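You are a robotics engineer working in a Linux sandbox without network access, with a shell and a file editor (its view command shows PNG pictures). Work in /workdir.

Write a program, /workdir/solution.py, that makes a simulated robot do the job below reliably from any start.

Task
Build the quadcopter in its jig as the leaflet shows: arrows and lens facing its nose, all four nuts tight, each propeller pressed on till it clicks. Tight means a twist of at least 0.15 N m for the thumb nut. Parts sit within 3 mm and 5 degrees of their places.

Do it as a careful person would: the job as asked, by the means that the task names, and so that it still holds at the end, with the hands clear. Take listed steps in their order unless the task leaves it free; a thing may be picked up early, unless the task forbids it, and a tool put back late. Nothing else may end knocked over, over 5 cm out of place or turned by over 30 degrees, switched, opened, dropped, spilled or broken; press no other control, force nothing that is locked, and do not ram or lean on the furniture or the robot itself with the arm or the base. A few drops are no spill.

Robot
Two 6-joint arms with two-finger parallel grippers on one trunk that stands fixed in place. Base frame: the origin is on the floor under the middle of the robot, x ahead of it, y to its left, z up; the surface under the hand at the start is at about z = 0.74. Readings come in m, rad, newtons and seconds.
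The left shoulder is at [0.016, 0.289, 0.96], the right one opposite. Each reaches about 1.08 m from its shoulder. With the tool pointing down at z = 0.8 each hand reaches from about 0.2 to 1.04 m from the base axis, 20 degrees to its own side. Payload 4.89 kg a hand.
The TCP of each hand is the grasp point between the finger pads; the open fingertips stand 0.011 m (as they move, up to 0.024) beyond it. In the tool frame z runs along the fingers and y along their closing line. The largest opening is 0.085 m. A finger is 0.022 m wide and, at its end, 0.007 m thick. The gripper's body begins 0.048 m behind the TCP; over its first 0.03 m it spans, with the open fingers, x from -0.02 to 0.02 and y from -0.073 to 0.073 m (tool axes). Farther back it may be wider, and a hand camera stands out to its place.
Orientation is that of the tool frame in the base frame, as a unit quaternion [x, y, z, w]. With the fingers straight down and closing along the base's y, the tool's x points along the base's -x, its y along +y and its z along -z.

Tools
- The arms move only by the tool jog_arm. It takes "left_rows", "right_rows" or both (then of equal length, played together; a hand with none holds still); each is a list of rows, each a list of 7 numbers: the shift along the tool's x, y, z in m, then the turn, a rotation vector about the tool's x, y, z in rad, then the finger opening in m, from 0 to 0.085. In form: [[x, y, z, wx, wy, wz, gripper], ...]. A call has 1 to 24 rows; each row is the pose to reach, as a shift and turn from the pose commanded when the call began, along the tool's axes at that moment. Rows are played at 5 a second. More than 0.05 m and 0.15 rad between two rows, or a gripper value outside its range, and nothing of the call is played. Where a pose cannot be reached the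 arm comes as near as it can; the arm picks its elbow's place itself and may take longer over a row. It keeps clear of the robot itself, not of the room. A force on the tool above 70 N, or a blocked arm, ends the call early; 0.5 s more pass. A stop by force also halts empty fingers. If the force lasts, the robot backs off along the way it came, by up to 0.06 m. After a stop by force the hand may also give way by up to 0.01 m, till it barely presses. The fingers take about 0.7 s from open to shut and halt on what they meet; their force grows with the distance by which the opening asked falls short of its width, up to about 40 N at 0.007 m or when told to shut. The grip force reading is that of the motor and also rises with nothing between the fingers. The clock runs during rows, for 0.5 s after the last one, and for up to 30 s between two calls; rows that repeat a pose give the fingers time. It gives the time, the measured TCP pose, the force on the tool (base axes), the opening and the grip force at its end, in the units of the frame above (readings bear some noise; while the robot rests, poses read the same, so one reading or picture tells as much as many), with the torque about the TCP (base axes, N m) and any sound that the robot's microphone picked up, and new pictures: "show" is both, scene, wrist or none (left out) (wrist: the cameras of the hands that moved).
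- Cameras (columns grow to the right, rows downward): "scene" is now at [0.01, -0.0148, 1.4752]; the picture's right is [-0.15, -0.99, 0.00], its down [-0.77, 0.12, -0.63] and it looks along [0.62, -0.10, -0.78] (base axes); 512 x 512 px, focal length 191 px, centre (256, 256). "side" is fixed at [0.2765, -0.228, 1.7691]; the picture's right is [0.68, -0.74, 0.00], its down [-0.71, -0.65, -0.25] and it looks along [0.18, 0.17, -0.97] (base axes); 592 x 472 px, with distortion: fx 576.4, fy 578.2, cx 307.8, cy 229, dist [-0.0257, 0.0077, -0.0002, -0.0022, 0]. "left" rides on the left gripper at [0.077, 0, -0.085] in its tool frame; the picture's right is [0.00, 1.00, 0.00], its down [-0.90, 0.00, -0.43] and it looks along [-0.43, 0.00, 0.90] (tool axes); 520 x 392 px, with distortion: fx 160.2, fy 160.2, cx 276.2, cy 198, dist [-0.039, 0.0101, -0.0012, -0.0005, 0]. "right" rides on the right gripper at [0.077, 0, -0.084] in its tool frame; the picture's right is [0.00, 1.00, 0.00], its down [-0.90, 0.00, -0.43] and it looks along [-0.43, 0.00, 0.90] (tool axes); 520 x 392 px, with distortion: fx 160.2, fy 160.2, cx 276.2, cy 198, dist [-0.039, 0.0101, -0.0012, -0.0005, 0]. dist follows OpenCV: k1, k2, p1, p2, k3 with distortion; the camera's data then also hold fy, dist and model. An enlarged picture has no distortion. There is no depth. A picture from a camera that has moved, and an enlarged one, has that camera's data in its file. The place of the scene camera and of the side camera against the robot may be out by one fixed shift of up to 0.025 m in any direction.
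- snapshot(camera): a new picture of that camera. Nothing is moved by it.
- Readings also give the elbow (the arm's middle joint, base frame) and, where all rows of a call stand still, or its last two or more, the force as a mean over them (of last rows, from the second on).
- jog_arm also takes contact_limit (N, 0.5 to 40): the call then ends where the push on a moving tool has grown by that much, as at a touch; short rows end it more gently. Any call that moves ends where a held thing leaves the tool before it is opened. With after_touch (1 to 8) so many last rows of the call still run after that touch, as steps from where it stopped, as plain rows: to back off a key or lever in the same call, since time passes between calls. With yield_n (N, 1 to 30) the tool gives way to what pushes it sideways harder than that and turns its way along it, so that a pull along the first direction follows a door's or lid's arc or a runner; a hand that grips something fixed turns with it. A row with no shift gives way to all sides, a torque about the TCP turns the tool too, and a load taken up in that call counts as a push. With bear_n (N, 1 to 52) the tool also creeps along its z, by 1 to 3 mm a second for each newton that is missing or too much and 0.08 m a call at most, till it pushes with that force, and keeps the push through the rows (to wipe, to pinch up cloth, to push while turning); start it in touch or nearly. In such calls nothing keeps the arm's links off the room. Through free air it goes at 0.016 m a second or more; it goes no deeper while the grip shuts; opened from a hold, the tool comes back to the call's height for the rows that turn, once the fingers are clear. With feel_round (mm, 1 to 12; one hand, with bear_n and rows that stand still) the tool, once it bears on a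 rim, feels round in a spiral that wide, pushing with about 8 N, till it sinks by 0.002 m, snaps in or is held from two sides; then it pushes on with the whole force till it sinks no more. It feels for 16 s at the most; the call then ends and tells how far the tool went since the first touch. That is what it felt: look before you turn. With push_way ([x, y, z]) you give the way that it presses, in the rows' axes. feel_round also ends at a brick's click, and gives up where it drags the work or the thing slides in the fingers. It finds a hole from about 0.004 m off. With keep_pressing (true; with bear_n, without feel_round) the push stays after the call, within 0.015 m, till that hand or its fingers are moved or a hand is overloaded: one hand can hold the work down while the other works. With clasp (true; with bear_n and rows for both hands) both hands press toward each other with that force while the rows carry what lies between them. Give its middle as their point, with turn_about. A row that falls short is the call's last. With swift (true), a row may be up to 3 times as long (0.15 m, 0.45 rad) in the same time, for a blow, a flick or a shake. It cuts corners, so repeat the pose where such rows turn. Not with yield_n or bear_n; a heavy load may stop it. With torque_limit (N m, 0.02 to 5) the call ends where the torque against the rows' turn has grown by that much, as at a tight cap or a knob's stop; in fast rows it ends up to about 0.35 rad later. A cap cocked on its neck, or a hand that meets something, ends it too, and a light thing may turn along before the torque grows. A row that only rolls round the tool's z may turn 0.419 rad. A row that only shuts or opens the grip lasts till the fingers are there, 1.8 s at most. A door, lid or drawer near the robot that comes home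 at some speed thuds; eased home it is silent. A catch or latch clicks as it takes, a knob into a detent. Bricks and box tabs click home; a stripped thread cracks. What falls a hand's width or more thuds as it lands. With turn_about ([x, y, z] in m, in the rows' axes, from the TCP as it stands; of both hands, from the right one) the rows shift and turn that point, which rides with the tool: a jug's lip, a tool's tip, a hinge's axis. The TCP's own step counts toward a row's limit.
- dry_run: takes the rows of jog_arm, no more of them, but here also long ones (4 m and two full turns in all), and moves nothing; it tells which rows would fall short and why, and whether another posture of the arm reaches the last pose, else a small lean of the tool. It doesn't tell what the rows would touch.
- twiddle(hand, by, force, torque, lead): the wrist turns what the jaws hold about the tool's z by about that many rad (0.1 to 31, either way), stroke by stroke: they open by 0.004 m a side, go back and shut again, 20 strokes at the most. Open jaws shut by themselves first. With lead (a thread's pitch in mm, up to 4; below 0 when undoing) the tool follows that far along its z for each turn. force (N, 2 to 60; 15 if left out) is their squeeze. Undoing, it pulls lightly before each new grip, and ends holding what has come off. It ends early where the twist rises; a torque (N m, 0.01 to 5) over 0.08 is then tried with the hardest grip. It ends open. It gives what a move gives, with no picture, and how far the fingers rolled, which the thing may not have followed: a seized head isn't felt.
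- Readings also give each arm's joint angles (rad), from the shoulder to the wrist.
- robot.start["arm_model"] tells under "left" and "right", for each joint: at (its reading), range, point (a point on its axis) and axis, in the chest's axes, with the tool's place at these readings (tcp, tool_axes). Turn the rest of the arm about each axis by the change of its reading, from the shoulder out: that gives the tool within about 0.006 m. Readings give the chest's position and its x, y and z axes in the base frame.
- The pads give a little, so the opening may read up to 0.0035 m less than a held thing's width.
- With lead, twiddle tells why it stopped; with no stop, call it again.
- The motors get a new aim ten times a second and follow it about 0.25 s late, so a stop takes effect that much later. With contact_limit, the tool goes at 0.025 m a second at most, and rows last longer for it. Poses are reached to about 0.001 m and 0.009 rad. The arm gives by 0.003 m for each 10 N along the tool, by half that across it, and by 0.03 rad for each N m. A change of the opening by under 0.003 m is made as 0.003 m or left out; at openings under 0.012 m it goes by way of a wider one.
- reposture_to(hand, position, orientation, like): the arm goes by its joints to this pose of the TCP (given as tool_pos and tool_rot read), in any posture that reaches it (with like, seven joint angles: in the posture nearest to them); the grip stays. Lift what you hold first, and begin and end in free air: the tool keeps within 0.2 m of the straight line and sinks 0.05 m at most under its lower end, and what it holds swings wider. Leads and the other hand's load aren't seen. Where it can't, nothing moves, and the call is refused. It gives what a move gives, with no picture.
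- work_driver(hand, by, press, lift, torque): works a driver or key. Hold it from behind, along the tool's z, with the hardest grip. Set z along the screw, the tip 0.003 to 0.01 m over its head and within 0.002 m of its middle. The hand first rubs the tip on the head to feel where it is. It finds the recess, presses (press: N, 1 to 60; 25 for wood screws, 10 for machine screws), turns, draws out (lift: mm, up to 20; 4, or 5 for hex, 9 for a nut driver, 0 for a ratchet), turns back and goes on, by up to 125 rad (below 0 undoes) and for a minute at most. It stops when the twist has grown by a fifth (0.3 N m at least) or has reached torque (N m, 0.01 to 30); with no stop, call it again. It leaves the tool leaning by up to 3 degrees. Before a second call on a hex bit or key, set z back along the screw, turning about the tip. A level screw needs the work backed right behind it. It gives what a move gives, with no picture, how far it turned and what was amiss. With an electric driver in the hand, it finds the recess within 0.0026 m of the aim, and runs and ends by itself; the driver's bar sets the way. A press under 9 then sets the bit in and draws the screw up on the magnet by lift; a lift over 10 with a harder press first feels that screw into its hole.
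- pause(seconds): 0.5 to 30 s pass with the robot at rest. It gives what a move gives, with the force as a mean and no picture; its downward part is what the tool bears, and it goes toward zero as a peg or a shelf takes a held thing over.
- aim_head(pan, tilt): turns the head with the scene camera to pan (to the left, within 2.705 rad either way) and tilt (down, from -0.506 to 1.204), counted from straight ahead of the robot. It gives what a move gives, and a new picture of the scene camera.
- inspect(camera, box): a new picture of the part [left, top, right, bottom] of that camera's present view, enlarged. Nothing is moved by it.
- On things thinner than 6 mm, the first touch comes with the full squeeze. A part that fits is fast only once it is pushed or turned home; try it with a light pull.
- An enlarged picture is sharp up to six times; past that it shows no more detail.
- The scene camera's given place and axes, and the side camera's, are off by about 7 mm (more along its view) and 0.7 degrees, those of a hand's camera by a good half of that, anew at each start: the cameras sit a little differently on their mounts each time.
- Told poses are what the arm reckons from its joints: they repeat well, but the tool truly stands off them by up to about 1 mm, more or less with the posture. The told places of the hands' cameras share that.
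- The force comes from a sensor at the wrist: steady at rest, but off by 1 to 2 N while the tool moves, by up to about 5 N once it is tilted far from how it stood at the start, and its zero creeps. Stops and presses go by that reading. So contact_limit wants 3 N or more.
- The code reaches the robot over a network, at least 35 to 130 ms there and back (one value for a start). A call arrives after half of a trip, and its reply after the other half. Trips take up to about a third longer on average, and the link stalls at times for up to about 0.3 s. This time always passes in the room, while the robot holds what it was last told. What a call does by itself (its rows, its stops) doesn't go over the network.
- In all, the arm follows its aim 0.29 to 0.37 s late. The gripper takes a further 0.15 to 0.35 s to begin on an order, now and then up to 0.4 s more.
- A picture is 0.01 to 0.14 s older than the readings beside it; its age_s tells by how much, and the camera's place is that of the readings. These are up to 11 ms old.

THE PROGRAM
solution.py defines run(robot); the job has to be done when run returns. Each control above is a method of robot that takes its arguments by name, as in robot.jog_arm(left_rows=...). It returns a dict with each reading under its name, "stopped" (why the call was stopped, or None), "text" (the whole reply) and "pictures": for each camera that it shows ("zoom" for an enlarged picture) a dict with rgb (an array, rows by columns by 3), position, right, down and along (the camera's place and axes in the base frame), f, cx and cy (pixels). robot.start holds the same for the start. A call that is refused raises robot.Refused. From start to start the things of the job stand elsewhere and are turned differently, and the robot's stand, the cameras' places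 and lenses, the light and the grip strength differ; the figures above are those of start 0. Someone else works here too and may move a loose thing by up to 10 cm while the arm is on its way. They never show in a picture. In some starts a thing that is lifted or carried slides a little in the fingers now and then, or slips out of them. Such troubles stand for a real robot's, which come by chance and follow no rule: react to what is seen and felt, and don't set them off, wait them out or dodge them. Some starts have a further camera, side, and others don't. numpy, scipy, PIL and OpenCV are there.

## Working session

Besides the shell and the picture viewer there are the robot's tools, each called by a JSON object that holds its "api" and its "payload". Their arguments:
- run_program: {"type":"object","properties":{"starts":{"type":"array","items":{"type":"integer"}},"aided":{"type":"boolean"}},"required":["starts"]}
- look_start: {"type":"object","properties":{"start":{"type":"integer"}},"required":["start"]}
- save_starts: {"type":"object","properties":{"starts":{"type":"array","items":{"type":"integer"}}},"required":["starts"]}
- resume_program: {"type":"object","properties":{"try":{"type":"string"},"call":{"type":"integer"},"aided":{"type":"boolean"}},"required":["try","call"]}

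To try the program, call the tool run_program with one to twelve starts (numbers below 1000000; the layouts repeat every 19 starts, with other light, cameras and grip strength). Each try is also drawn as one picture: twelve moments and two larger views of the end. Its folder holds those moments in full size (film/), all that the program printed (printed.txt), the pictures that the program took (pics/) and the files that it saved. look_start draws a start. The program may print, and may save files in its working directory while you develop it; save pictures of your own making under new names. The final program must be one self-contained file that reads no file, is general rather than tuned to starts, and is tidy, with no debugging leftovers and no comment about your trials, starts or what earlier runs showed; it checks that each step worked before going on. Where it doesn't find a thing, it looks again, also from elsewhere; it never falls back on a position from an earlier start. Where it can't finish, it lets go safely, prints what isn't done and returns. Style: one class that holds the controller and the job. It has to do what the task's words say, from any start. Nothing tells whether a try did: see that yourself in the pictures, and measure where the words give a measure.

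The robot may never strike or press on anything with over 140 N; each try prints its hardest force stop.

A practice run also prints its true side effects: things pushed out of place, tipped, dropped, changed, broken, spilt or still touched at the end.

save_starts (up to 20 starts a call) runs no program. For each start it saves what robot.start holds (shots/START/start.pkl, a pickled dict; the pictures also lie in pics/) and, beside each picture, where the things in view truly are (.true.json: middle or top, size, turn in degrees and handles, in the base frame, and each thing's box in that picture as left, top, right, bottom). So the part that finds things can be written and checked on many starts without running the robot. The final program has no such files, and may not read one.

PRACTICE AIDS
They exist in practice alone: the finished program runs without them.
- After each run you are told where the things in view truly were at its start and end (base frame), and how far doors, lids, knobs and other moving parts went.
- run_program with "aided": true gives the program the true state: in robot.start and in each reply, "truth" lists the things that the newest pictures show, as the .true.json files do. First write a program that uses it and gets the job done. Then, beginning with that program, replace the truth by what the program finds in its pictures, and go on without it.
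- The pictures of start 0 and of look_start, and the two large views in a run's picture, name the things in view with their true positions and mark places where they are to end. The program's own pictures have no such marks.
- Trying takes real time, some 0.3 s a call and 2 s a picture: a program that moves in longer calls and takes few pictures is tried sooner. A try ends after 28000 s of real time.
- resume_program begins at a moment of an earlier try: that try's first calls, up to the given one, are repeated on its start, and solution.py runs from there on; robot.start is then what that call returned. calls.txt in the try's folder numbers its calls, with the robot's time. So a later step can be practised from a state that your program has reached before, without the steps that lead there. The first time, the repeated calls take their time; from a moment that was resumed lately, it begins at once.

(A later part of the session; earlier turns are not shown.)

{"api": "run_program", "payload": {"starts": [20,22,26,27,31,32,36,37,23,25,30,34], "aided": true}}

```text
start 20: the program ran to its end; ended at 107 s after 91 calls; force stops 0; side effects: none; picture: runs/009_start20/film.png
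truly, at the start (base frame, m): motor arm middle [0.352, 0.231, 0.778], turned -90.0 degrees; spacer sleeve middle [0.292, 0.239, 0.752], turned 44.0 degrees; motor arm middle [0.404, 0.231, 0.778], turned -90.0 degrees; spacer sleeve middle [0.59, 0.144, 0.766], turned -21.0 degrees; motor arm middle [0.456, 0.231, 0.778], turned -90.0 degrees; spacer sleeve middle [0.553, -0.012, 0.766], turned -45.0 degrees; motor arm middle [0.508, 0.231, 0.778], turned -90.0 degrees; spacer sleeve middle [0.605, -0.141, 0.766], turned -69.0 degrees; speed controller middle [0.531, -0.396, 0.754], turned -138.0 degrees; flight controller middle [0.607, -0.074, 0.762], turned -77.0 degrees; flight camera middle [0.672, 0.056, 0.753], turned -58.0 degrees; top plate middle [0.555, -0.3, 0.767], turned -90.0 degrees; thumb nut middle [0.29, -0.279, 0.75], turned -89.0 degrees; push-on propeller middle [0.342, -0.276, 0.77], turned -90.0 degrees; thumb nut middle [0.379, 0.031, 0.761], turned 135.0 degrees; push-on propeller middle [0.382, -0.276, 0.77], turned -90.0 degrees
truly, at the end (base frame, m): motor arm middle [0.352, 0.231, 0.778], turned -90.0 degrees; spacer sleeve middle [0.292, 0.239, 0.752], turned 44.0 degrees; motor arm middle [0.404, 0.231, 0.778], turned -90.0 degrees; spacer sleeve middle [0.59, 0.144, 0.766], turned -21.0 degrees; motor arm middle [0.456, 0.231, 0.778], turned -90.0 degrees; spacer sleeve middle [0.553, -0.012, 0.766], turned -45.0 degrees; motor arm middle [0.508, 0.231, 0.778], turned -90.0 degrees; spacer sleeve middle [0.605, -0.141, 0.766], turned -69.0 degrees; speed controller middle [0.531, -0.396, 0.754], turned -138.0 degrees; flight controller middle [0.607, -0.074, 0.762], turned -77.0 degrees; flight camera middle [0.672, 0.056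, 0.753], turned -58.0 degrees; top plate middle [0.555, -0.3, 0.767], turned -90.0 degrees; thumb nut middle [0.29, -0.279, 0.75], turned -89.0 degrees; push-on propeller middle [0.342, -0.276, 0.77], turned -90.0 degrees; thumb nut middle [0.379, 0.031, 0.761], turned 135.0 degrees; push-on propeller middle [0.382, -0.276, 0.77], turned -90.0 degrees

start 22: the program ran to its end; ended at 102 s after 91 calls; force stops 0; side effects: none; picture: runs/009_start22/film.png
truly, at the start (base frame, m): motor arm middle [0.402, 0.181, 0.778], turned -90.0 degrees; spacer sleeve middle [0.563, 0.287, 0.752], turned -28.0 degrees; motor arm middle [0.454, 0.181, 0.778], turned -90.0 degrees; spacer sleeve middle [0.683, 0.201, 0.746], turned -97.0 degrees; motor arm middle [0.506, 0.181, 0.778], turned -90.0 degrees; spacer sleeve middle [0.6, -0.109, 0.766], turned -83.0 degrees; motor arm middle [0.558, 0.181, 0.778], turned -90.0 degrees; spacer sleeve middle [0.674, -0.173, 0.752], turned 62.0 degrees; speed controller middle [0.582, -0.27, 0.761], turned -92.0 degrees; flight controller middle [0.697, -0.356, 0.748], turned -119.0 degrees; flight camera middle [0.604, 0.059, 0.767], turned -153.0 degrees; top plate middle [0.605, -0.35, 0.767], turned -90.0 degrees; thumb nut middle [0.437, -0.181, 0.761], turned 73.0 degrees; push-on propeller middle [0.392, -0.326, 0.77], turned -90.0 degrees; thumb nut middle [0.372, -0.176, 0.761], turned -38.0 degrees; push-on propeller middle [0.432, -0.326, 0.77], turned -90.0 degrees
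truly, at the end (base frame, m): motor arm middle [0.402, 0.181, 0.778], turned -90.0 degrees; spacer sleeve middle [0.563, 0.287, 0.752], turned -28.0 degrees; motor arm middle [0.454, 0.181, 0.778], turned -90.0 degrees; spacer sleeve middle [0.683, 0.201, 0.746], turned -97.0 degrees; motor arm middle [0.506, 0.181, 0.778], turned -90.0 degrees; spacer sleeve middle [0.6, -0.109, 0.766], turned -83.0 degrees; motor arm middle [0.558, 0.181, 0.778], turned -90.0 degrees; spacer sleeve middle [0.674, -0.173, 0.752], turned 62.0 degrees; speed controller middle [0.582, -0.27, 0.761], turned -92.0 degrees; flight controller middle [0.697, -0.356, 0.748], turned -119.0 degrees; flight camera middle [0.604, 0.059, 0.767], turned -153.0 degrees; top plate middle [0.605, -0.35, 0.767], turned -90.0 degrees; thumb nut middle [0.437, -0.181, 0.761], turned 73.0 degrees; push-on propeller middle [0.392, -0.326, 0.77], turned -90.0 degrees; thumb nut middle [0.372, -0.176, 0.761], turned -38.0 degrees; push-on propeller middle [0.432, -0.326, 0.77], turned -90.0 degrees

start 26: the program ran to its end; ended at 106 s after 91 calls; force stops 0; side effects: none; picture: runs/009_start26/film.png
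truly, at the start (base frame, m): motor arm middle [0.352, 0.281, 0.778], turned -90.0 degrees; spacer sleeve middle [0.439, 0.361, 0.766], turned 6.0 degrees; motor arm middle [0.404, 0.281, 0.778], turned -90.0 degrees; spacer sleeve middle [0.605, 0.264, 0.766], turned 76.0 degrees; motor arm middle [0.456, 0.281, 0.778], turned -90.0 degrees; spacer sleeve middle [0.541, 0.144, 0.766], turned 149.0 degrees; motor arm middle [0.508, 0.281, 0.778], turned -90.0 degrees; spacer sleeve middle [0.602, 0.202, 0.766], turned -12.0 degrees; speed controller middle [0.403, -0.069, 0.761], turned 144.0 degrees; flight controller middle [0.644, -0.266, 0.748], turned -56.0 degrees; flight camera middle [0.64, -0.003, 0.752], turned -63.0 degrees; top plate middle [0.555, -0.25, 0.767], turned -90.0 degrees; thumb nut middle [0.381, 0.06, 0.761], turned 131.0 degrees; push-on propeller middle [0.342, -0.226, 0.77], turned -90.0 degrees; thumb nut middle [0.456, 0.196, 0.761], turned -74.0 degrees; push-on propeller middle [0.382, -0.226, 0.77], turned -90.0 degrees
truly, at the end (base frame, m): motor arm middle [0.352, 0.281, 0.778], turned -90.0 degrees; spacer sleeve middle [0.439, 0.361, 0.766], turned 6.0 degrees; motor arm middle [0.404, 0.281, 0.778], turned -90.0 degrees; spacer sleeve middle [0.605, 0.264, 0.766], turned 76.0 degrees; motor arm middle [0.456, 0.281, 0.778], turned -90.0 degrees; spacer sleeve middle [0.541, 0.144, 0.766], turned 149.0 degrees; motor arm middle [0.508, 0.281, 0.778], turned -90.0 degrees; spacer sleeve middle [0.602, 0.202, 0.766], turned -12.0 degrees; speed controller middle [0.403, -0.069, 0.761], turned 144.0 degrees; flight controller middle [0.644, -0.266, 0.748], turned -56.0 degrees; flight camera middle [0.64, -0.003, 0.752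], turned -63.0 degrees; top plate middle [0.555, -0.25, 0.767], turned -90.0 degrees; thumb nut middle [0.381, 0.06, 0.761], turned 131.0 degrees; push-on propeller middle [0.342, -0.226, 0.77], turned -90.0 degrees; thumb nut middle [0.456, 0.196, 0.761], turned -74.0 degrees; push-on propeller middle [0.382, -0.226, 0.77], turned -90.0 degrees

start 27: the program ran to its end; ended at 105 s after 91 calls; force stops 0; side effects: none; picture: runs/009_start27/film.png
truly, at the start (base frame, m): motor arm middle [0.452, 0.231, 0.778], turned -90.0 degrees; spacer sleeve middle [0.731, 0.325, 0.752], turned 13.0 degrees; motor arm middle [0.504, 0.231, 0.778], turned -90.0 degrees; spacer sleeve middle [0.722, -0.088, 0.752], turned 41.0 degrees; motor arm middle [0.556, 0.231, 0.778], turned -90.0 degrees; spacer sleeve middle [0.645, -0.095, 0.766], turned 134.0 degrees; motor arm middle [0.608, 0.231, 0.778], turned -90.0 degrees; spacer sleeve middle [0.742, 0.239, 0.752], turned -67.0 degrees; speed controller middle [0.545, -0.119, 0.761], turned 125.0 degrees; flight controller middle [0.756, -0.294, 0.748], turned -41.0 degrees; flight camera middle [0.673, 0.116, 0.767], turned 111.0 degrees; top plate middle [0.655, -0.3, 0.767], turned -90.0 degrees; thumb nut middle [0.621, 0.057, 0.761], turned -174.0 degrees; push-on propeller middle [0.442, -0.276, 0.77], turned -90.0 degrees; thumb nut middle [0.368, 0.106, 0.747], turned -7.0 degrees; push-on propeller middle [0.482, -0.276, 0.77], turned -90.0 degrees
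truly, at the end (base frame, m): motor arm middle [0.452, 0.231, 0.778], turned -90.0 degrees; spacer sleeve middle [0.731, 0.325, 0.752], turned 13.0 degrees; motor arm middle [0.504, 0.231, 0.778], turned -90.0 degrees; spacer sleeve middle [0.722, -0.088, 0.752], turned 41.0 degrees; motor arm middle [0.556, 0.231, 0.778], turned -90.0 degrees; spacer sleeve middle [0.645, -0.095, 0.766], turned 134.0 degrees; motor arm middle [0.608, 0.231, 0.778], turned -90.0 degrees; spacer sleeve middle [0.742, 0.239, 0.752], turned -67.0 degrees; speed controller middle [0.545, -0.119, 0.761], turned 125.0 degrees; flight controller middle [0.756, -0.294, 0.748], turned -41.0 degrees; flight camera middle [0.673, 0.116, 0.767], turned 111.0 degrees; top plate middle [0.655, -0.3, 0.767], turned -90.0 degrees; thumb nut middle [0.621, 0.057, 0.761], turned -174.0 degrees; push-on propeller middle [0.442, -0.276, 0.77], turned -90.0 degrees; thumb nut middle [0.368, 0.106, 0.747], turned -7.0 degrees; push-on propeller middle [0.482, -0.276, 0.77], turned -90.0 degrees

start 31: the program ran to its end; ended at 102 s after 91 calls; force stops 0; side effects: none; picture: runs/009_start31/film.png
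truly, at the start (base frame, m): motor arm middle [0.302, 0.131, 0.778], turned -90.0 degrees; spacer sleeve middle [0.578, 0.183, 0.746], turned -91.0 degrees; motor arm middle [0.354, 0.131, 0.778], turned -90.0 degrees; spacer sleeve middle [0.549, -0.023, 0.766], turned 36.0 degrees; motor arm middle [0.406, 0.131, 0.778], turned -90.0 degrees; spacer sleeve middle [0.577, -0.056, 0.752], turned 25.0 degrees; motor arm middle [0.458, 0.131, 0.778], turned -90.0 degrees; spacer sleeve middle [0.501, 0.042, 0.766], turned -48.0 degrees; speed controller middle [0.441, -0.247, 0.761], turned -96.0 degrees; flight controller middle [0.577, -0.301, 0.756], turned -66.0 degrees; flight camera middle [0.529, -0.185, 0.767], turned -1.0 degrees; top plate middle [0.505, -0.4, 0.767], turned -90.0 degrees; thumb nut middle [0.283, 0.03, 0.761], turned 134.0 degrees; push-on propeller middle [0.292, -0.376, 0.77], turned -90.0 degrees; thumb nut middle [0.245, -0.311, 0.749], turned -127.0 degrees; push-on propeller middle [0.332, -0.376, 0.77], turned -90.0 degrees
truly, at the end (base frame, m): motor arm middle [0.302, 0.131, 0.778], turned -90.0 degrees; spacer sleeve middle [0.578, 0.183, 0.746], turned -91.0 degrees; motor arm middle [0.354, 0.131, 0.778], turned -90.0 degrees; spacer sleeve middle [0.549, -0.023, 0.766], turned 36.0 degrees; motor arm middle [0.406, 0.131, 0.778], turned -90.0 degrees; spacer sleeve middle [0.577, -0.056, 0.752], turned 25.0 degrees; motor arm middle [0.458, 0.131, 0.778], turned -90.0 degrees; spacer sleeve middle [0.501, 0.042, 0.766], turned -48.0 degrees; speed controller middle [0.441, -0.247, 0.761], turned -96.0 degrees; flight controller middle [0.577, -0.301, 0.756], turned -66.0 degrees; flight camera middle [0.529, -0.185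, 0.767], turned -1.0 degrees; top plate middle [0.505, -0.4, 0.767], turned -90.0 degrees; thumb nut middle [0.283, 0.03, 0.761], turned 134.0 degrees; push-on propeller middle [0.292, -0.376, 0.77], turned -90.0 degrees; thumb nut middle [0.245, -0.311, 0.749], turned -127.0 degrees; push-on propeller middle [0.332, -0.376, 0.77], turned -90.0 degrees

start 32: the program ran to its end; ended at 105 s after 91 calls; force stops 0; side effects: none; picture: runs/009_start32/film.png
truly, at the start (base frame, m): motor arm middle [0.402, 0.131, 0.778], turned -90.0 degrees; spacer sleeve middle [0.537, 0.048, 0.766], turned 159.0 degrees; motor arm middle [0.454, 0.131, 0.778], turned -90.0 degrees; spacer sleeve middle [0.684, 0.182, 0.752], turned 28.0 degrees; motor arm middle [0.506, 0.131, 0.778], turned -90.0 degrees; spacer sleeve middle [0.68, -0.023, 0.752], turned 6.0 degrees; motor arm middle [0.558, 0.131, 0.778], turned -90.0 degrees; spacer sleeve middle [0.679, -0.09, 0.752], turned 135.0 degrees; speed controller middle [0.476, -0.223, 0.761], turned 59.0 degrees; flight controller middle [0.67, -0.165, 0.76], turned -133.0 degrees; flight camera middle [0.591, 0.019, 0.767], turned 12.0 degrees; top plate middle [0.605, -0.4, 0.767], turned -90.0 degrees; thumb nut middle [0.589, -0.248, 0.761], turned 156.0 degrees; push-on propeller middle [0.392, -0.376, 0.77], turned -90.0 degrees; thumb nut middle [0.342, -0.265, 0.747], turned 144.0 degrees; push-on propeller middle [0.432, -0.376, 0.77], turned -90.0 degrees
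truly, at the end (base frame, m): motor arm middle [0.402, 0.131, 0.778], turned -90.0 degrees; spacer sleeve middle [0.537, 0.048, 0.766], turned 159.0 degrees; motor arm middle [0.454, 0.131, 0.778], turned -90.0 degrees; spacer sleeve middle [0.684, 0.182, 0.752], turned 28.0 degrees; motor arm middle [0.506, 0.131, 0.778], turned -90.0 degrees; spacer sleeve middle [0.68, -0.023, 0.752], turned 6.0 degrees; motor arm middle [0.558, 0.131, 0.778], turned -90.0 degrees; spacer sleeve middle [0.679, -0.09, 0.752], turned 135.0 degrees; speed controller middle [0.476, -0.223, 0.761], turned 59.0 degrees; flight controller middle [0.67, -0.165, 0.76], turned -133.0 degrees; flight camera middle [0.591, 0.019, 0.767], turned 12.0 degrees; top plate middle [0.605, -0.4, 0.767], turned -90.0 degrees; thumb nut middle [0.589, -0.248, 0.761], turned 156.0 degrees; push-on propeller middle [0.392, -0.376, 0.77], turned -90.0 degrees; thumb nut middle [0.342, -0.265, 0.747], turned 144.0 degrees; push-on propeller middle [0.432, -0.376, 0.77], turned -90.0 degrees

start 36: the program ran to its end; ended at 112 s after 91 calls; force stops 0; side effects: none; picture: runs/009_start36/film.png
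truly, at the start (base frame, m): motor arm middle [0.352, 0.331, 0.778], turned -90.0 degrees; spacer sleeve middle [0.609, 0.412, 0.766], turned -108.0 degrees; motor arm middle [0.404, 0.331, 0.778], turned -90.0 degrees; spacer sleeve middle [0.632, 0.142, 0.746], turned -89.0 degrees; motor arm middle [0.456, 0.331, 0.778], turned -90.0 degrees; spacer sleeve middle [0.597, 0.217, 0.766], turned -12.0 degrees; motor arm middle [0.508, 0.331, 0.778], turned -90.0 degrees; spacer sleeve middle [0.671, 0.324, 0.752], turned 13.0 degrees; speed controller middle [0.489, -0.046, 0.761], turned -153.0 degrees; flight controller middle [0.613, 0.074, 0.756], turned 87.0 degrees; flight camera middle [0.67, -0.048, 0.753], turned -56.0 degrees; top plate middle [0.555, -0.2, 0.767], turned -90.0 degrees; thumb nut middle [0.288, 0.17, 0.747], turned -118.0 degrees; push-on propeller middle [0.342, -0.176, 0.77], turned -90.0 degrees; thumb nut middle [0.294, -0.082, 0.747], turned -138.0 degrees; push-on propeller middle [0.382, -0.176, 0.77], turned -90.0 degrees
truly, at the end (base frame, m): motor arm middle [0.352, 0.331, 0.778], turned -90.0 degrees; spacer sleeve middle [0.609, 0.412, 0.766], turned -108.0 degrees; motor arm middle [0.404, 0.331, 0.778], turned -90.0 degrees; spacer sleeve middle [0.632, 0.142, 0.746], turned -89.0 degrees; motor arm middle [0.456, 0.331, 0.778], turned -90.0 degrees; spacer sleeve middle [0.597, 0.217, 0.766], turned -12.0 degrees; motor arm middle [0.508, 0.331, 0.778], turned -90.0 degrees; spacer sleeve middle [0.671, 0.324, 0.752], turned 13.0 degrees; speed controller middle [0.489, -0.046, 0.761], turned -153.0 degrees; flight controller middle [0.613, 0.074, 0.756], turned 87.0 degrees; flight camera middle [0.67, -0.048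, 0.753], turned -56.0 degrees; top plate middle [0.555, -0.2, 0.767], turned -90.0 degrees; thumb nut middle [0.288, 0.17, 0.747], turned -118.0 degrees; push-on propeller middle [0.342, -0.176, 0.77], turned -90.0 degrees; thumb nut middle [0.294, -0.082, 0.747], turned -138.0 degrees; push-on propeller middle [0.382, -0.176, 0.77], turned -90.0 degrees

start 37: the program ran to its end; ended at 114 s after 91 calls; force stops 0; side effects: none; picture: runs/009_start37/film.png
truly, at the start (base frame, m): motor arm middle [0.352, 0.231, 0.778], turned -90.0 degrees; spacer sleeve middle [0.557, 0.338, 0.752], turned -32.0 degrees; motor arm middle [0.404, 0.231, 0.778], turned -90.0 degrees; spacer sleeve middle [0.63, 0.092, 0.752], turned -130.0 degrees; motor arm middle [0.456, 0.231, 0.778], turned -90.0 degrees; spacer sleeve middle [0.575, 0.055, 0.766], turned 136.0 degrees; motor arm middle [0.508, 0.231, 0.778], turned -90.0 degrees; spacer sleeve middle [0.623, 0.054, 0.752], turned -16.0 degrees; speed controller middle [0.331, -0.033, 0.761], turned -29.0 degrees; flight controller middle [0.562, 0.111, 0.762], turned -74.0 degrees; flight camera middle [0.637, -0.027, 0.752], turned -135.0 degrees; top plate middle [0.555, -0.3, 0.767], turned -90.0 degrees; thumb nut middle [0.293, -0.289, 0.747], turned 121.0 degrees; push-on propeller middle [0.342, -0.276, 0.77], turned -90.0 degrees; thumb nut middle [0.386, -0.129, 0.761], turned -143.0 degrees; push-on propeller middle [0.382, -0.276, 0.77], turned -90.0 degrees
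truly, at the end (base frame, m): motor arm middle [0.352, 0.231, 0.778], turned -90.0 degrees; spacer sleeve middle [0.557, 0.338, 0.752], turned -32.0 degrees; motor arm middle [0.404, 0.231, 0.778], turned -90.0 degrees; spacer sleeve middle [0.63, 0.092, 0.752], turned -130.0 degrees; motor arm middle [0.456, 0.231, 0.778], turned -90.0 degrees; spacer sleeve middle [0.575, 0.055, 0.766], turned 136.0 degrees; motor arm middle [0.508, 0.231, 0.778], turned -90.0 degrees; spacer sleeve middle [0.623, 0.054, 0.752], turned -16.0 degrees; speed controller middle [0.331, -0.033, 0.761], turned -29.0 degrees; flight controller middle [0.562, 0.111, 0.762], turned -74.0 degrees; flight camera middle [0.637, -0.027, 0.752], turned -135.0 degrees; top plate middle [0.555, -0.3, 0.767], turned -90.0 degrees; thumb nut middle [0.293, -0.289, 0.747], turned 121.0 degrees; push-on propeller middle [0.342, -0.276, 0.77], turned -90.0 degrees; thumb nut middle [0.386, -0.129, 0.761], turned -143.0 degrees; push-on propeller middle [0.382, -0.276, 0.77], turned -90.0 degrees

start 23: the program ran to its end; ended at 110 s after 91 calls; force stops 0; side effects: none; picture: runs/009_start23/film.png
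truly, at the start (base frame, m): motor arm middle [0.352, 0.131, 0.778], turned -90.0 degrees; spacer sleeve middle [0.602, 0.248, 0.752], turned -26.0 degrees; motor arm middle [0.404, 0.131, 0.778], turned -90.0 degrees; spacer sleeve middle [0.611, -0.021, 0.766], turned 175.0 degrees; motor arm middle [0.456, 0.131, 0.778], turned -90.0 degrees; spacer sleeve middle [0.573, 0.003, 0.766], turned -142.0 degrees; motor arm middle [0.508, 0.131, 0.778], turned -90.0 degrees; spacer sleeve middle [0.63, -0.258, 0.752], turned 17.0 degrees; speed controller middle [0.5, -0.255, 0.761], turned 97.0 degrees; flight controller middle [0.613, -0.185, 0.762], turned 130.0 degrees; flight camera middle [0.665, 0.155, 0.753], turned -23.0 degrees; top plate middle [0.555, -0.4, 0.767], turned -90.0 degrees; thumb nut middle [0.379, -0.165, 0.761], turned 36.0 degrees; push-on propeller middle [0.342, -0.376, 0.77], turned -90.0 degrees; thumb nut middle [0.357, 0.002, 0.761], turned 168.0 degrees; push-on propeller middle [0.382, -0.376, 0.77], turned -90.0 degrees
truly, at the end (base frame, m): motor arm middle [0.352, 0.131, 0.778], turned -90.0 degrees; spacer sleeve middle [0.602, 0.248, 0.752], turned -26.0 degrees; motor arm middle [0.404, 0.131, 0.778], turned -90.0 degrees; spacer sleeve middle [0.611, -0.021, 0.766], turned 175.0 degrees; motor arm middle [0.456, 0.131, 0.778], turned -90.0 degrees; spacer sleeve middle [0.573, 0.003, 0.766], turned -142.0 degrees; motor arm middle [0.508, 0.131, 0.778], turned -90.0 degrees; spacer sleeve middle [0.63, -0.258, 0.752], turned 17.0 degrees; speed controller middle [0.5, -0.255, 0.761], turned 97.0 degrees; flight controller middle [0.613, -0.185, 0.762], turned 130.0 degrees; flight camera middle [0.665, 0.155, 0.753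], turned -23.0 degrees; top plate middle [0.555, -0.4, 0.767], turned -90.0 degrees; thumb nut middle [0.379, -0.165, 0.761], turned 36.0 degrees; push-on propeller middle [0.342, -0.376, 0.77], turned -90.0 degrees; thumb nut middle [0.357, 0.002, 0.761], turned 168.0 degrees; push-on propeller middle [0.382, -0.376, 0.77], turned -90.0 degrees

start 25: the program ran to its end; ended at 110 s after 91 calls; force stops 0; side effects: none; picture: runs/009_start25/film.png
truly, at the start (base frame, m): motor arm middle [0.402, 0.231, 0.778], turned -90.0 degrees; spacer sleeve middle [0.342, 0.151, 0.752], turned -46.0 degrees; motor arm middle [0.454, 0.231, 0.778], turned -90.0 degrees; spacer sleeve middle [0.603, 0.127, 0.766], turned -97.0 degrees; motor arm middle [0.506, 0.231, 0.778], turned -90.0 degrees; spacer sleeve middle [0.639, 0.242, 0.766], turned -151.0 degrees; motor arm middle [0.558, 0.231, 0.778], turned -90.0 degrees; spacer sleeve middle [0.592, 0.265, 0.766], turned -90.0 degrees; speed controller middle [0.381, -0.158, 0.761], turned -139.0 degrees; flight controller middle [0.645, 0.019, 0.762], turned -177.0 degrees; flight camera middle [0.659, -0.103, 0.767], turned 21.0 degrees; top plate middle [0.605, -0.3, 0.767], turned -90.0 degrees; thumb nut middle [0.326, 0.015, 0.747], turned -175.0 degrees; push-on propeller middle [0.392, -0.276, 0.77], turned -90.0 degrees; thumb nut middle [0.551, 0.142, 0.761], turned 53.0 degrees; push-on propeller middle [0.432, -0.276, 0.77], turned -90.0 degrees
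truly, at the end (base frame, m): motor arm middle [0.402, 0.231, 0.778], turned -90.0 degrees; spacer sleeve middle [0.342, 0.151, 0.752], turned -46.0 degrees; motor arm middle [0.454, 0.231, 0.778], turned -90.0 degrees; spacer sleeve middle [0.603, 0.127, 0.766], turned -97.0 degrees; motor arm middle [0.506, 0.231, 0.778], turned -90.0 degrees; spacer sleeve middle [0.639, 0.242, 0.766], turned -151.0 degrees; motor arm middle [0.558, 0.231, 0.778], turned -90.0 degrees; spacer sleeve middle [0.592, 0.265, 0.766], turned -90.0 degrees; speed controller middle [0.381, -0.158, 0.761], turned -139.0 degrees; flight controller middle [0.645, 0.019, 0.762], turned -177.0 degrees; flight camera middle [0.659, -0.103, 0.767], turned 21.0 degrees; top plate middle [0.605, -0.3, 0.767], turned -90.0 degrees; thumb nut middle [0.326, 0.015, 0.747], turned -175.0 degrees; push-on propeller middle [0.392, -0.276, 0.77], turned -90.0 degrees; thumb nut middle [0.551, 0.142, 0.761], turned 53.0 degrees; push-on propeller middle [0.432, -0.276, 0.77], turned -90.0 degrees

start 30: the program ran to its end; ended at 111 s after 91 calls; force stops 0; side effects: none; picture: runs/009_start30/film.png
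truly, at the start (base frame, m): motor arm middle [0.402, 0.281, 0.778], turned -90.0 degrees; spacer sleeve middle [0.357, 0.24, 0.766], turned 64.0 degrees; motor arm middle [0.454, 0.281, 0.778], turned -90.0 degrees; spacer sleeve middle [0.644, 0.148, 0.766], turned -144.0 degrees; motor arm middle [0.506, 0.281, 0.778], turned -90.0 degrees; spacer sleeve middle [0.641, 0.328, 0.766], turned -16.0 degrees; motor arm middle [0.558, 0.281, 0.778], turned -90.0 degrees; spacer sleeve middle [0.682, 0.072, 0.752], turned -97.0 degrees; speed controller middle [0.459, 0.152, 0.761], turned -165.0 degrees; flight controller middle [0.653, -0.115, 0.762], turned 116.0 degrees; flight camera middle [0.702, -0.034, 0.752], turned -86.0 degrees; top plate middle [0.605, -0.25, 0.767], turned -90.0 degrees; thumb nut middle [0.54, -0.117, 0.761], turned 4.0 degrees; push-on propeller middle [0.392, -0.226, 0.77], turned -90.0 degrees; thumb nut middle [0.333, -0.198, 0.747], turned -94.0 degrees; push-on propeller middle [0.432, -0.226, 0.77], turned -90.0 degrees
truly, at the end (base frame, m): motor arm middle [0.402, 0.281, 0.778], turned -90.0 degrees; spacer sleeve middle [0.357, 0.24, 0.766], turned 64.0 degrees; motor arm middle [0.454, 0.281, 0.778], turned -90.0 degrees; spacer sleeve middle [0.644, 0.148, 0.766], turned -144.0 degrees; motor arm middle [0.506, 0.281, 0.778], turned -90.0 degrees; spacer sleeve middle [0.641, 0.328, 0.766], turned -16.0 degrees; motor arm middle [0.558, 0.281, 0.778], turned -90.0 degrees; spacer sleeve middle [0.682, 0.072, 0.752], turned -97.0 degrees; speed controller middle [0.459, 0.152, 0.761], turned -165.0 degrees; flight controller middle [0.653, -0.115, 0.762], turned 116.0 degrees; flight camera middle [0.702, -0.034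, 0.752], turned -86.0 degrees; top plate middle [0.605, -0.25, 0.767], turned -90.0 degrees; thumb nut middle [0.54, -0.117, 0.761], turned 4.0 degrees; push-on propeller middle [0.392, -0.226, 0.77], turned -90.0 degrees; thumb nut middle [0.333, -0.198, 0.747], turned -94.0 degrees; push-on propeller middle [0.432, -0.226, 0.77], turned -90.0 degrees

start 34: the program ran to its end; ended at 102 s after 91 calls; force stops 0; side effects: none; picture: runs/009_start34/film.png
truly, at the start (base frame, m): motor arm middle [0.402, 0.281, 0.778], turned -90.0 degrees; spacer sleeve middle [0.47, 0.199, 0.766], turned -141.0 degrees; motor arm middle [0.454, 0.281, 0.778], turned -90.0 degrees; spacer sleeve middle [0.68, 0.337, 0.746], turned 96.0 degrees; motor arm middle [0.506, 0.281, 0.778], turned -90.0 degrees; spacer sleeve middle [0.687, -0.042, 0.752], turned -70.0 degrees; motor arm middle [0.558, 0.281, 0.778], turned -90.0 degrees; spacer sleeve middle [0.664, 0.172, 0.766], turned 148.0 degrees; speed controller middle [0.578, -0.34, 0.755], turned 23.0 degrees; flight controller middle [0.663, -0.093, 0.757], turned -9.0 degrees; flight camera middle [0.614, -0.109, 0.767], turned -78.0 degrees; top plate middle [0.605, -0.25, 0.767], turned -90.0 degrees; thumb nut middle [0.335, 0.279, 0.747], turned 178.0 degrees; push-on propeller middle [0.392, -0.226, 0.77], turned -90.0 degrees; thumb nut middle [0.356, 0.21, 0.761], turned -177.0 degrees; push-on propeller middle [0.432, -0.226, 0.77], turned -90.0 degrees
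truly, at the end (base frame, m): motor arm middle [0.402, 0.281, 0.778], turned -90.0 degrees; spacer sleeve middle [0.47, 0.199, 0.766], turned -141.0 degrees; motor arm middle [0.454, 0.281, 0.778], turned -90.0 degrees; spacer sleeve middle [0.68, 0.337, 0.746], turned 96.0 degrees; motor arm middle [0.506, 0.281, 0.778], turned -90.0 degrees; spacer sleeve middle [0.687, -0.042, 0.752], turned -70.0 degrees; motor arm middle [0.558, 0.281, 0.778], turned -90.0 degrees; spacer sleeve middle [0.664, 0.172, 0.766], turned 148.0 degrees; speed controller middle [0.578, -0.34, 0.755], turned 23.0 degrees; flight controller middle [0.663, -0.093, 0.757], turned -9.0 degrees; flight camera middle [0.614, -0.109, 0.767], turned -78.0 degrees; top plate middle [0.605, -0.25, 0.767], turned -90.0 degrees; thumb nut middle [0.335, 0.279, 0.747], turned 178.0 degrees; push-on propeller middle [0.392, -0.226, 0.77], turned -90.0 degrees; thumb nut middle [0.356, 0.21, 0.761], turned -177.0 degrees; push-on propeller middle [0.432, -0.226, 0.77], turned -90.0 degrees
```

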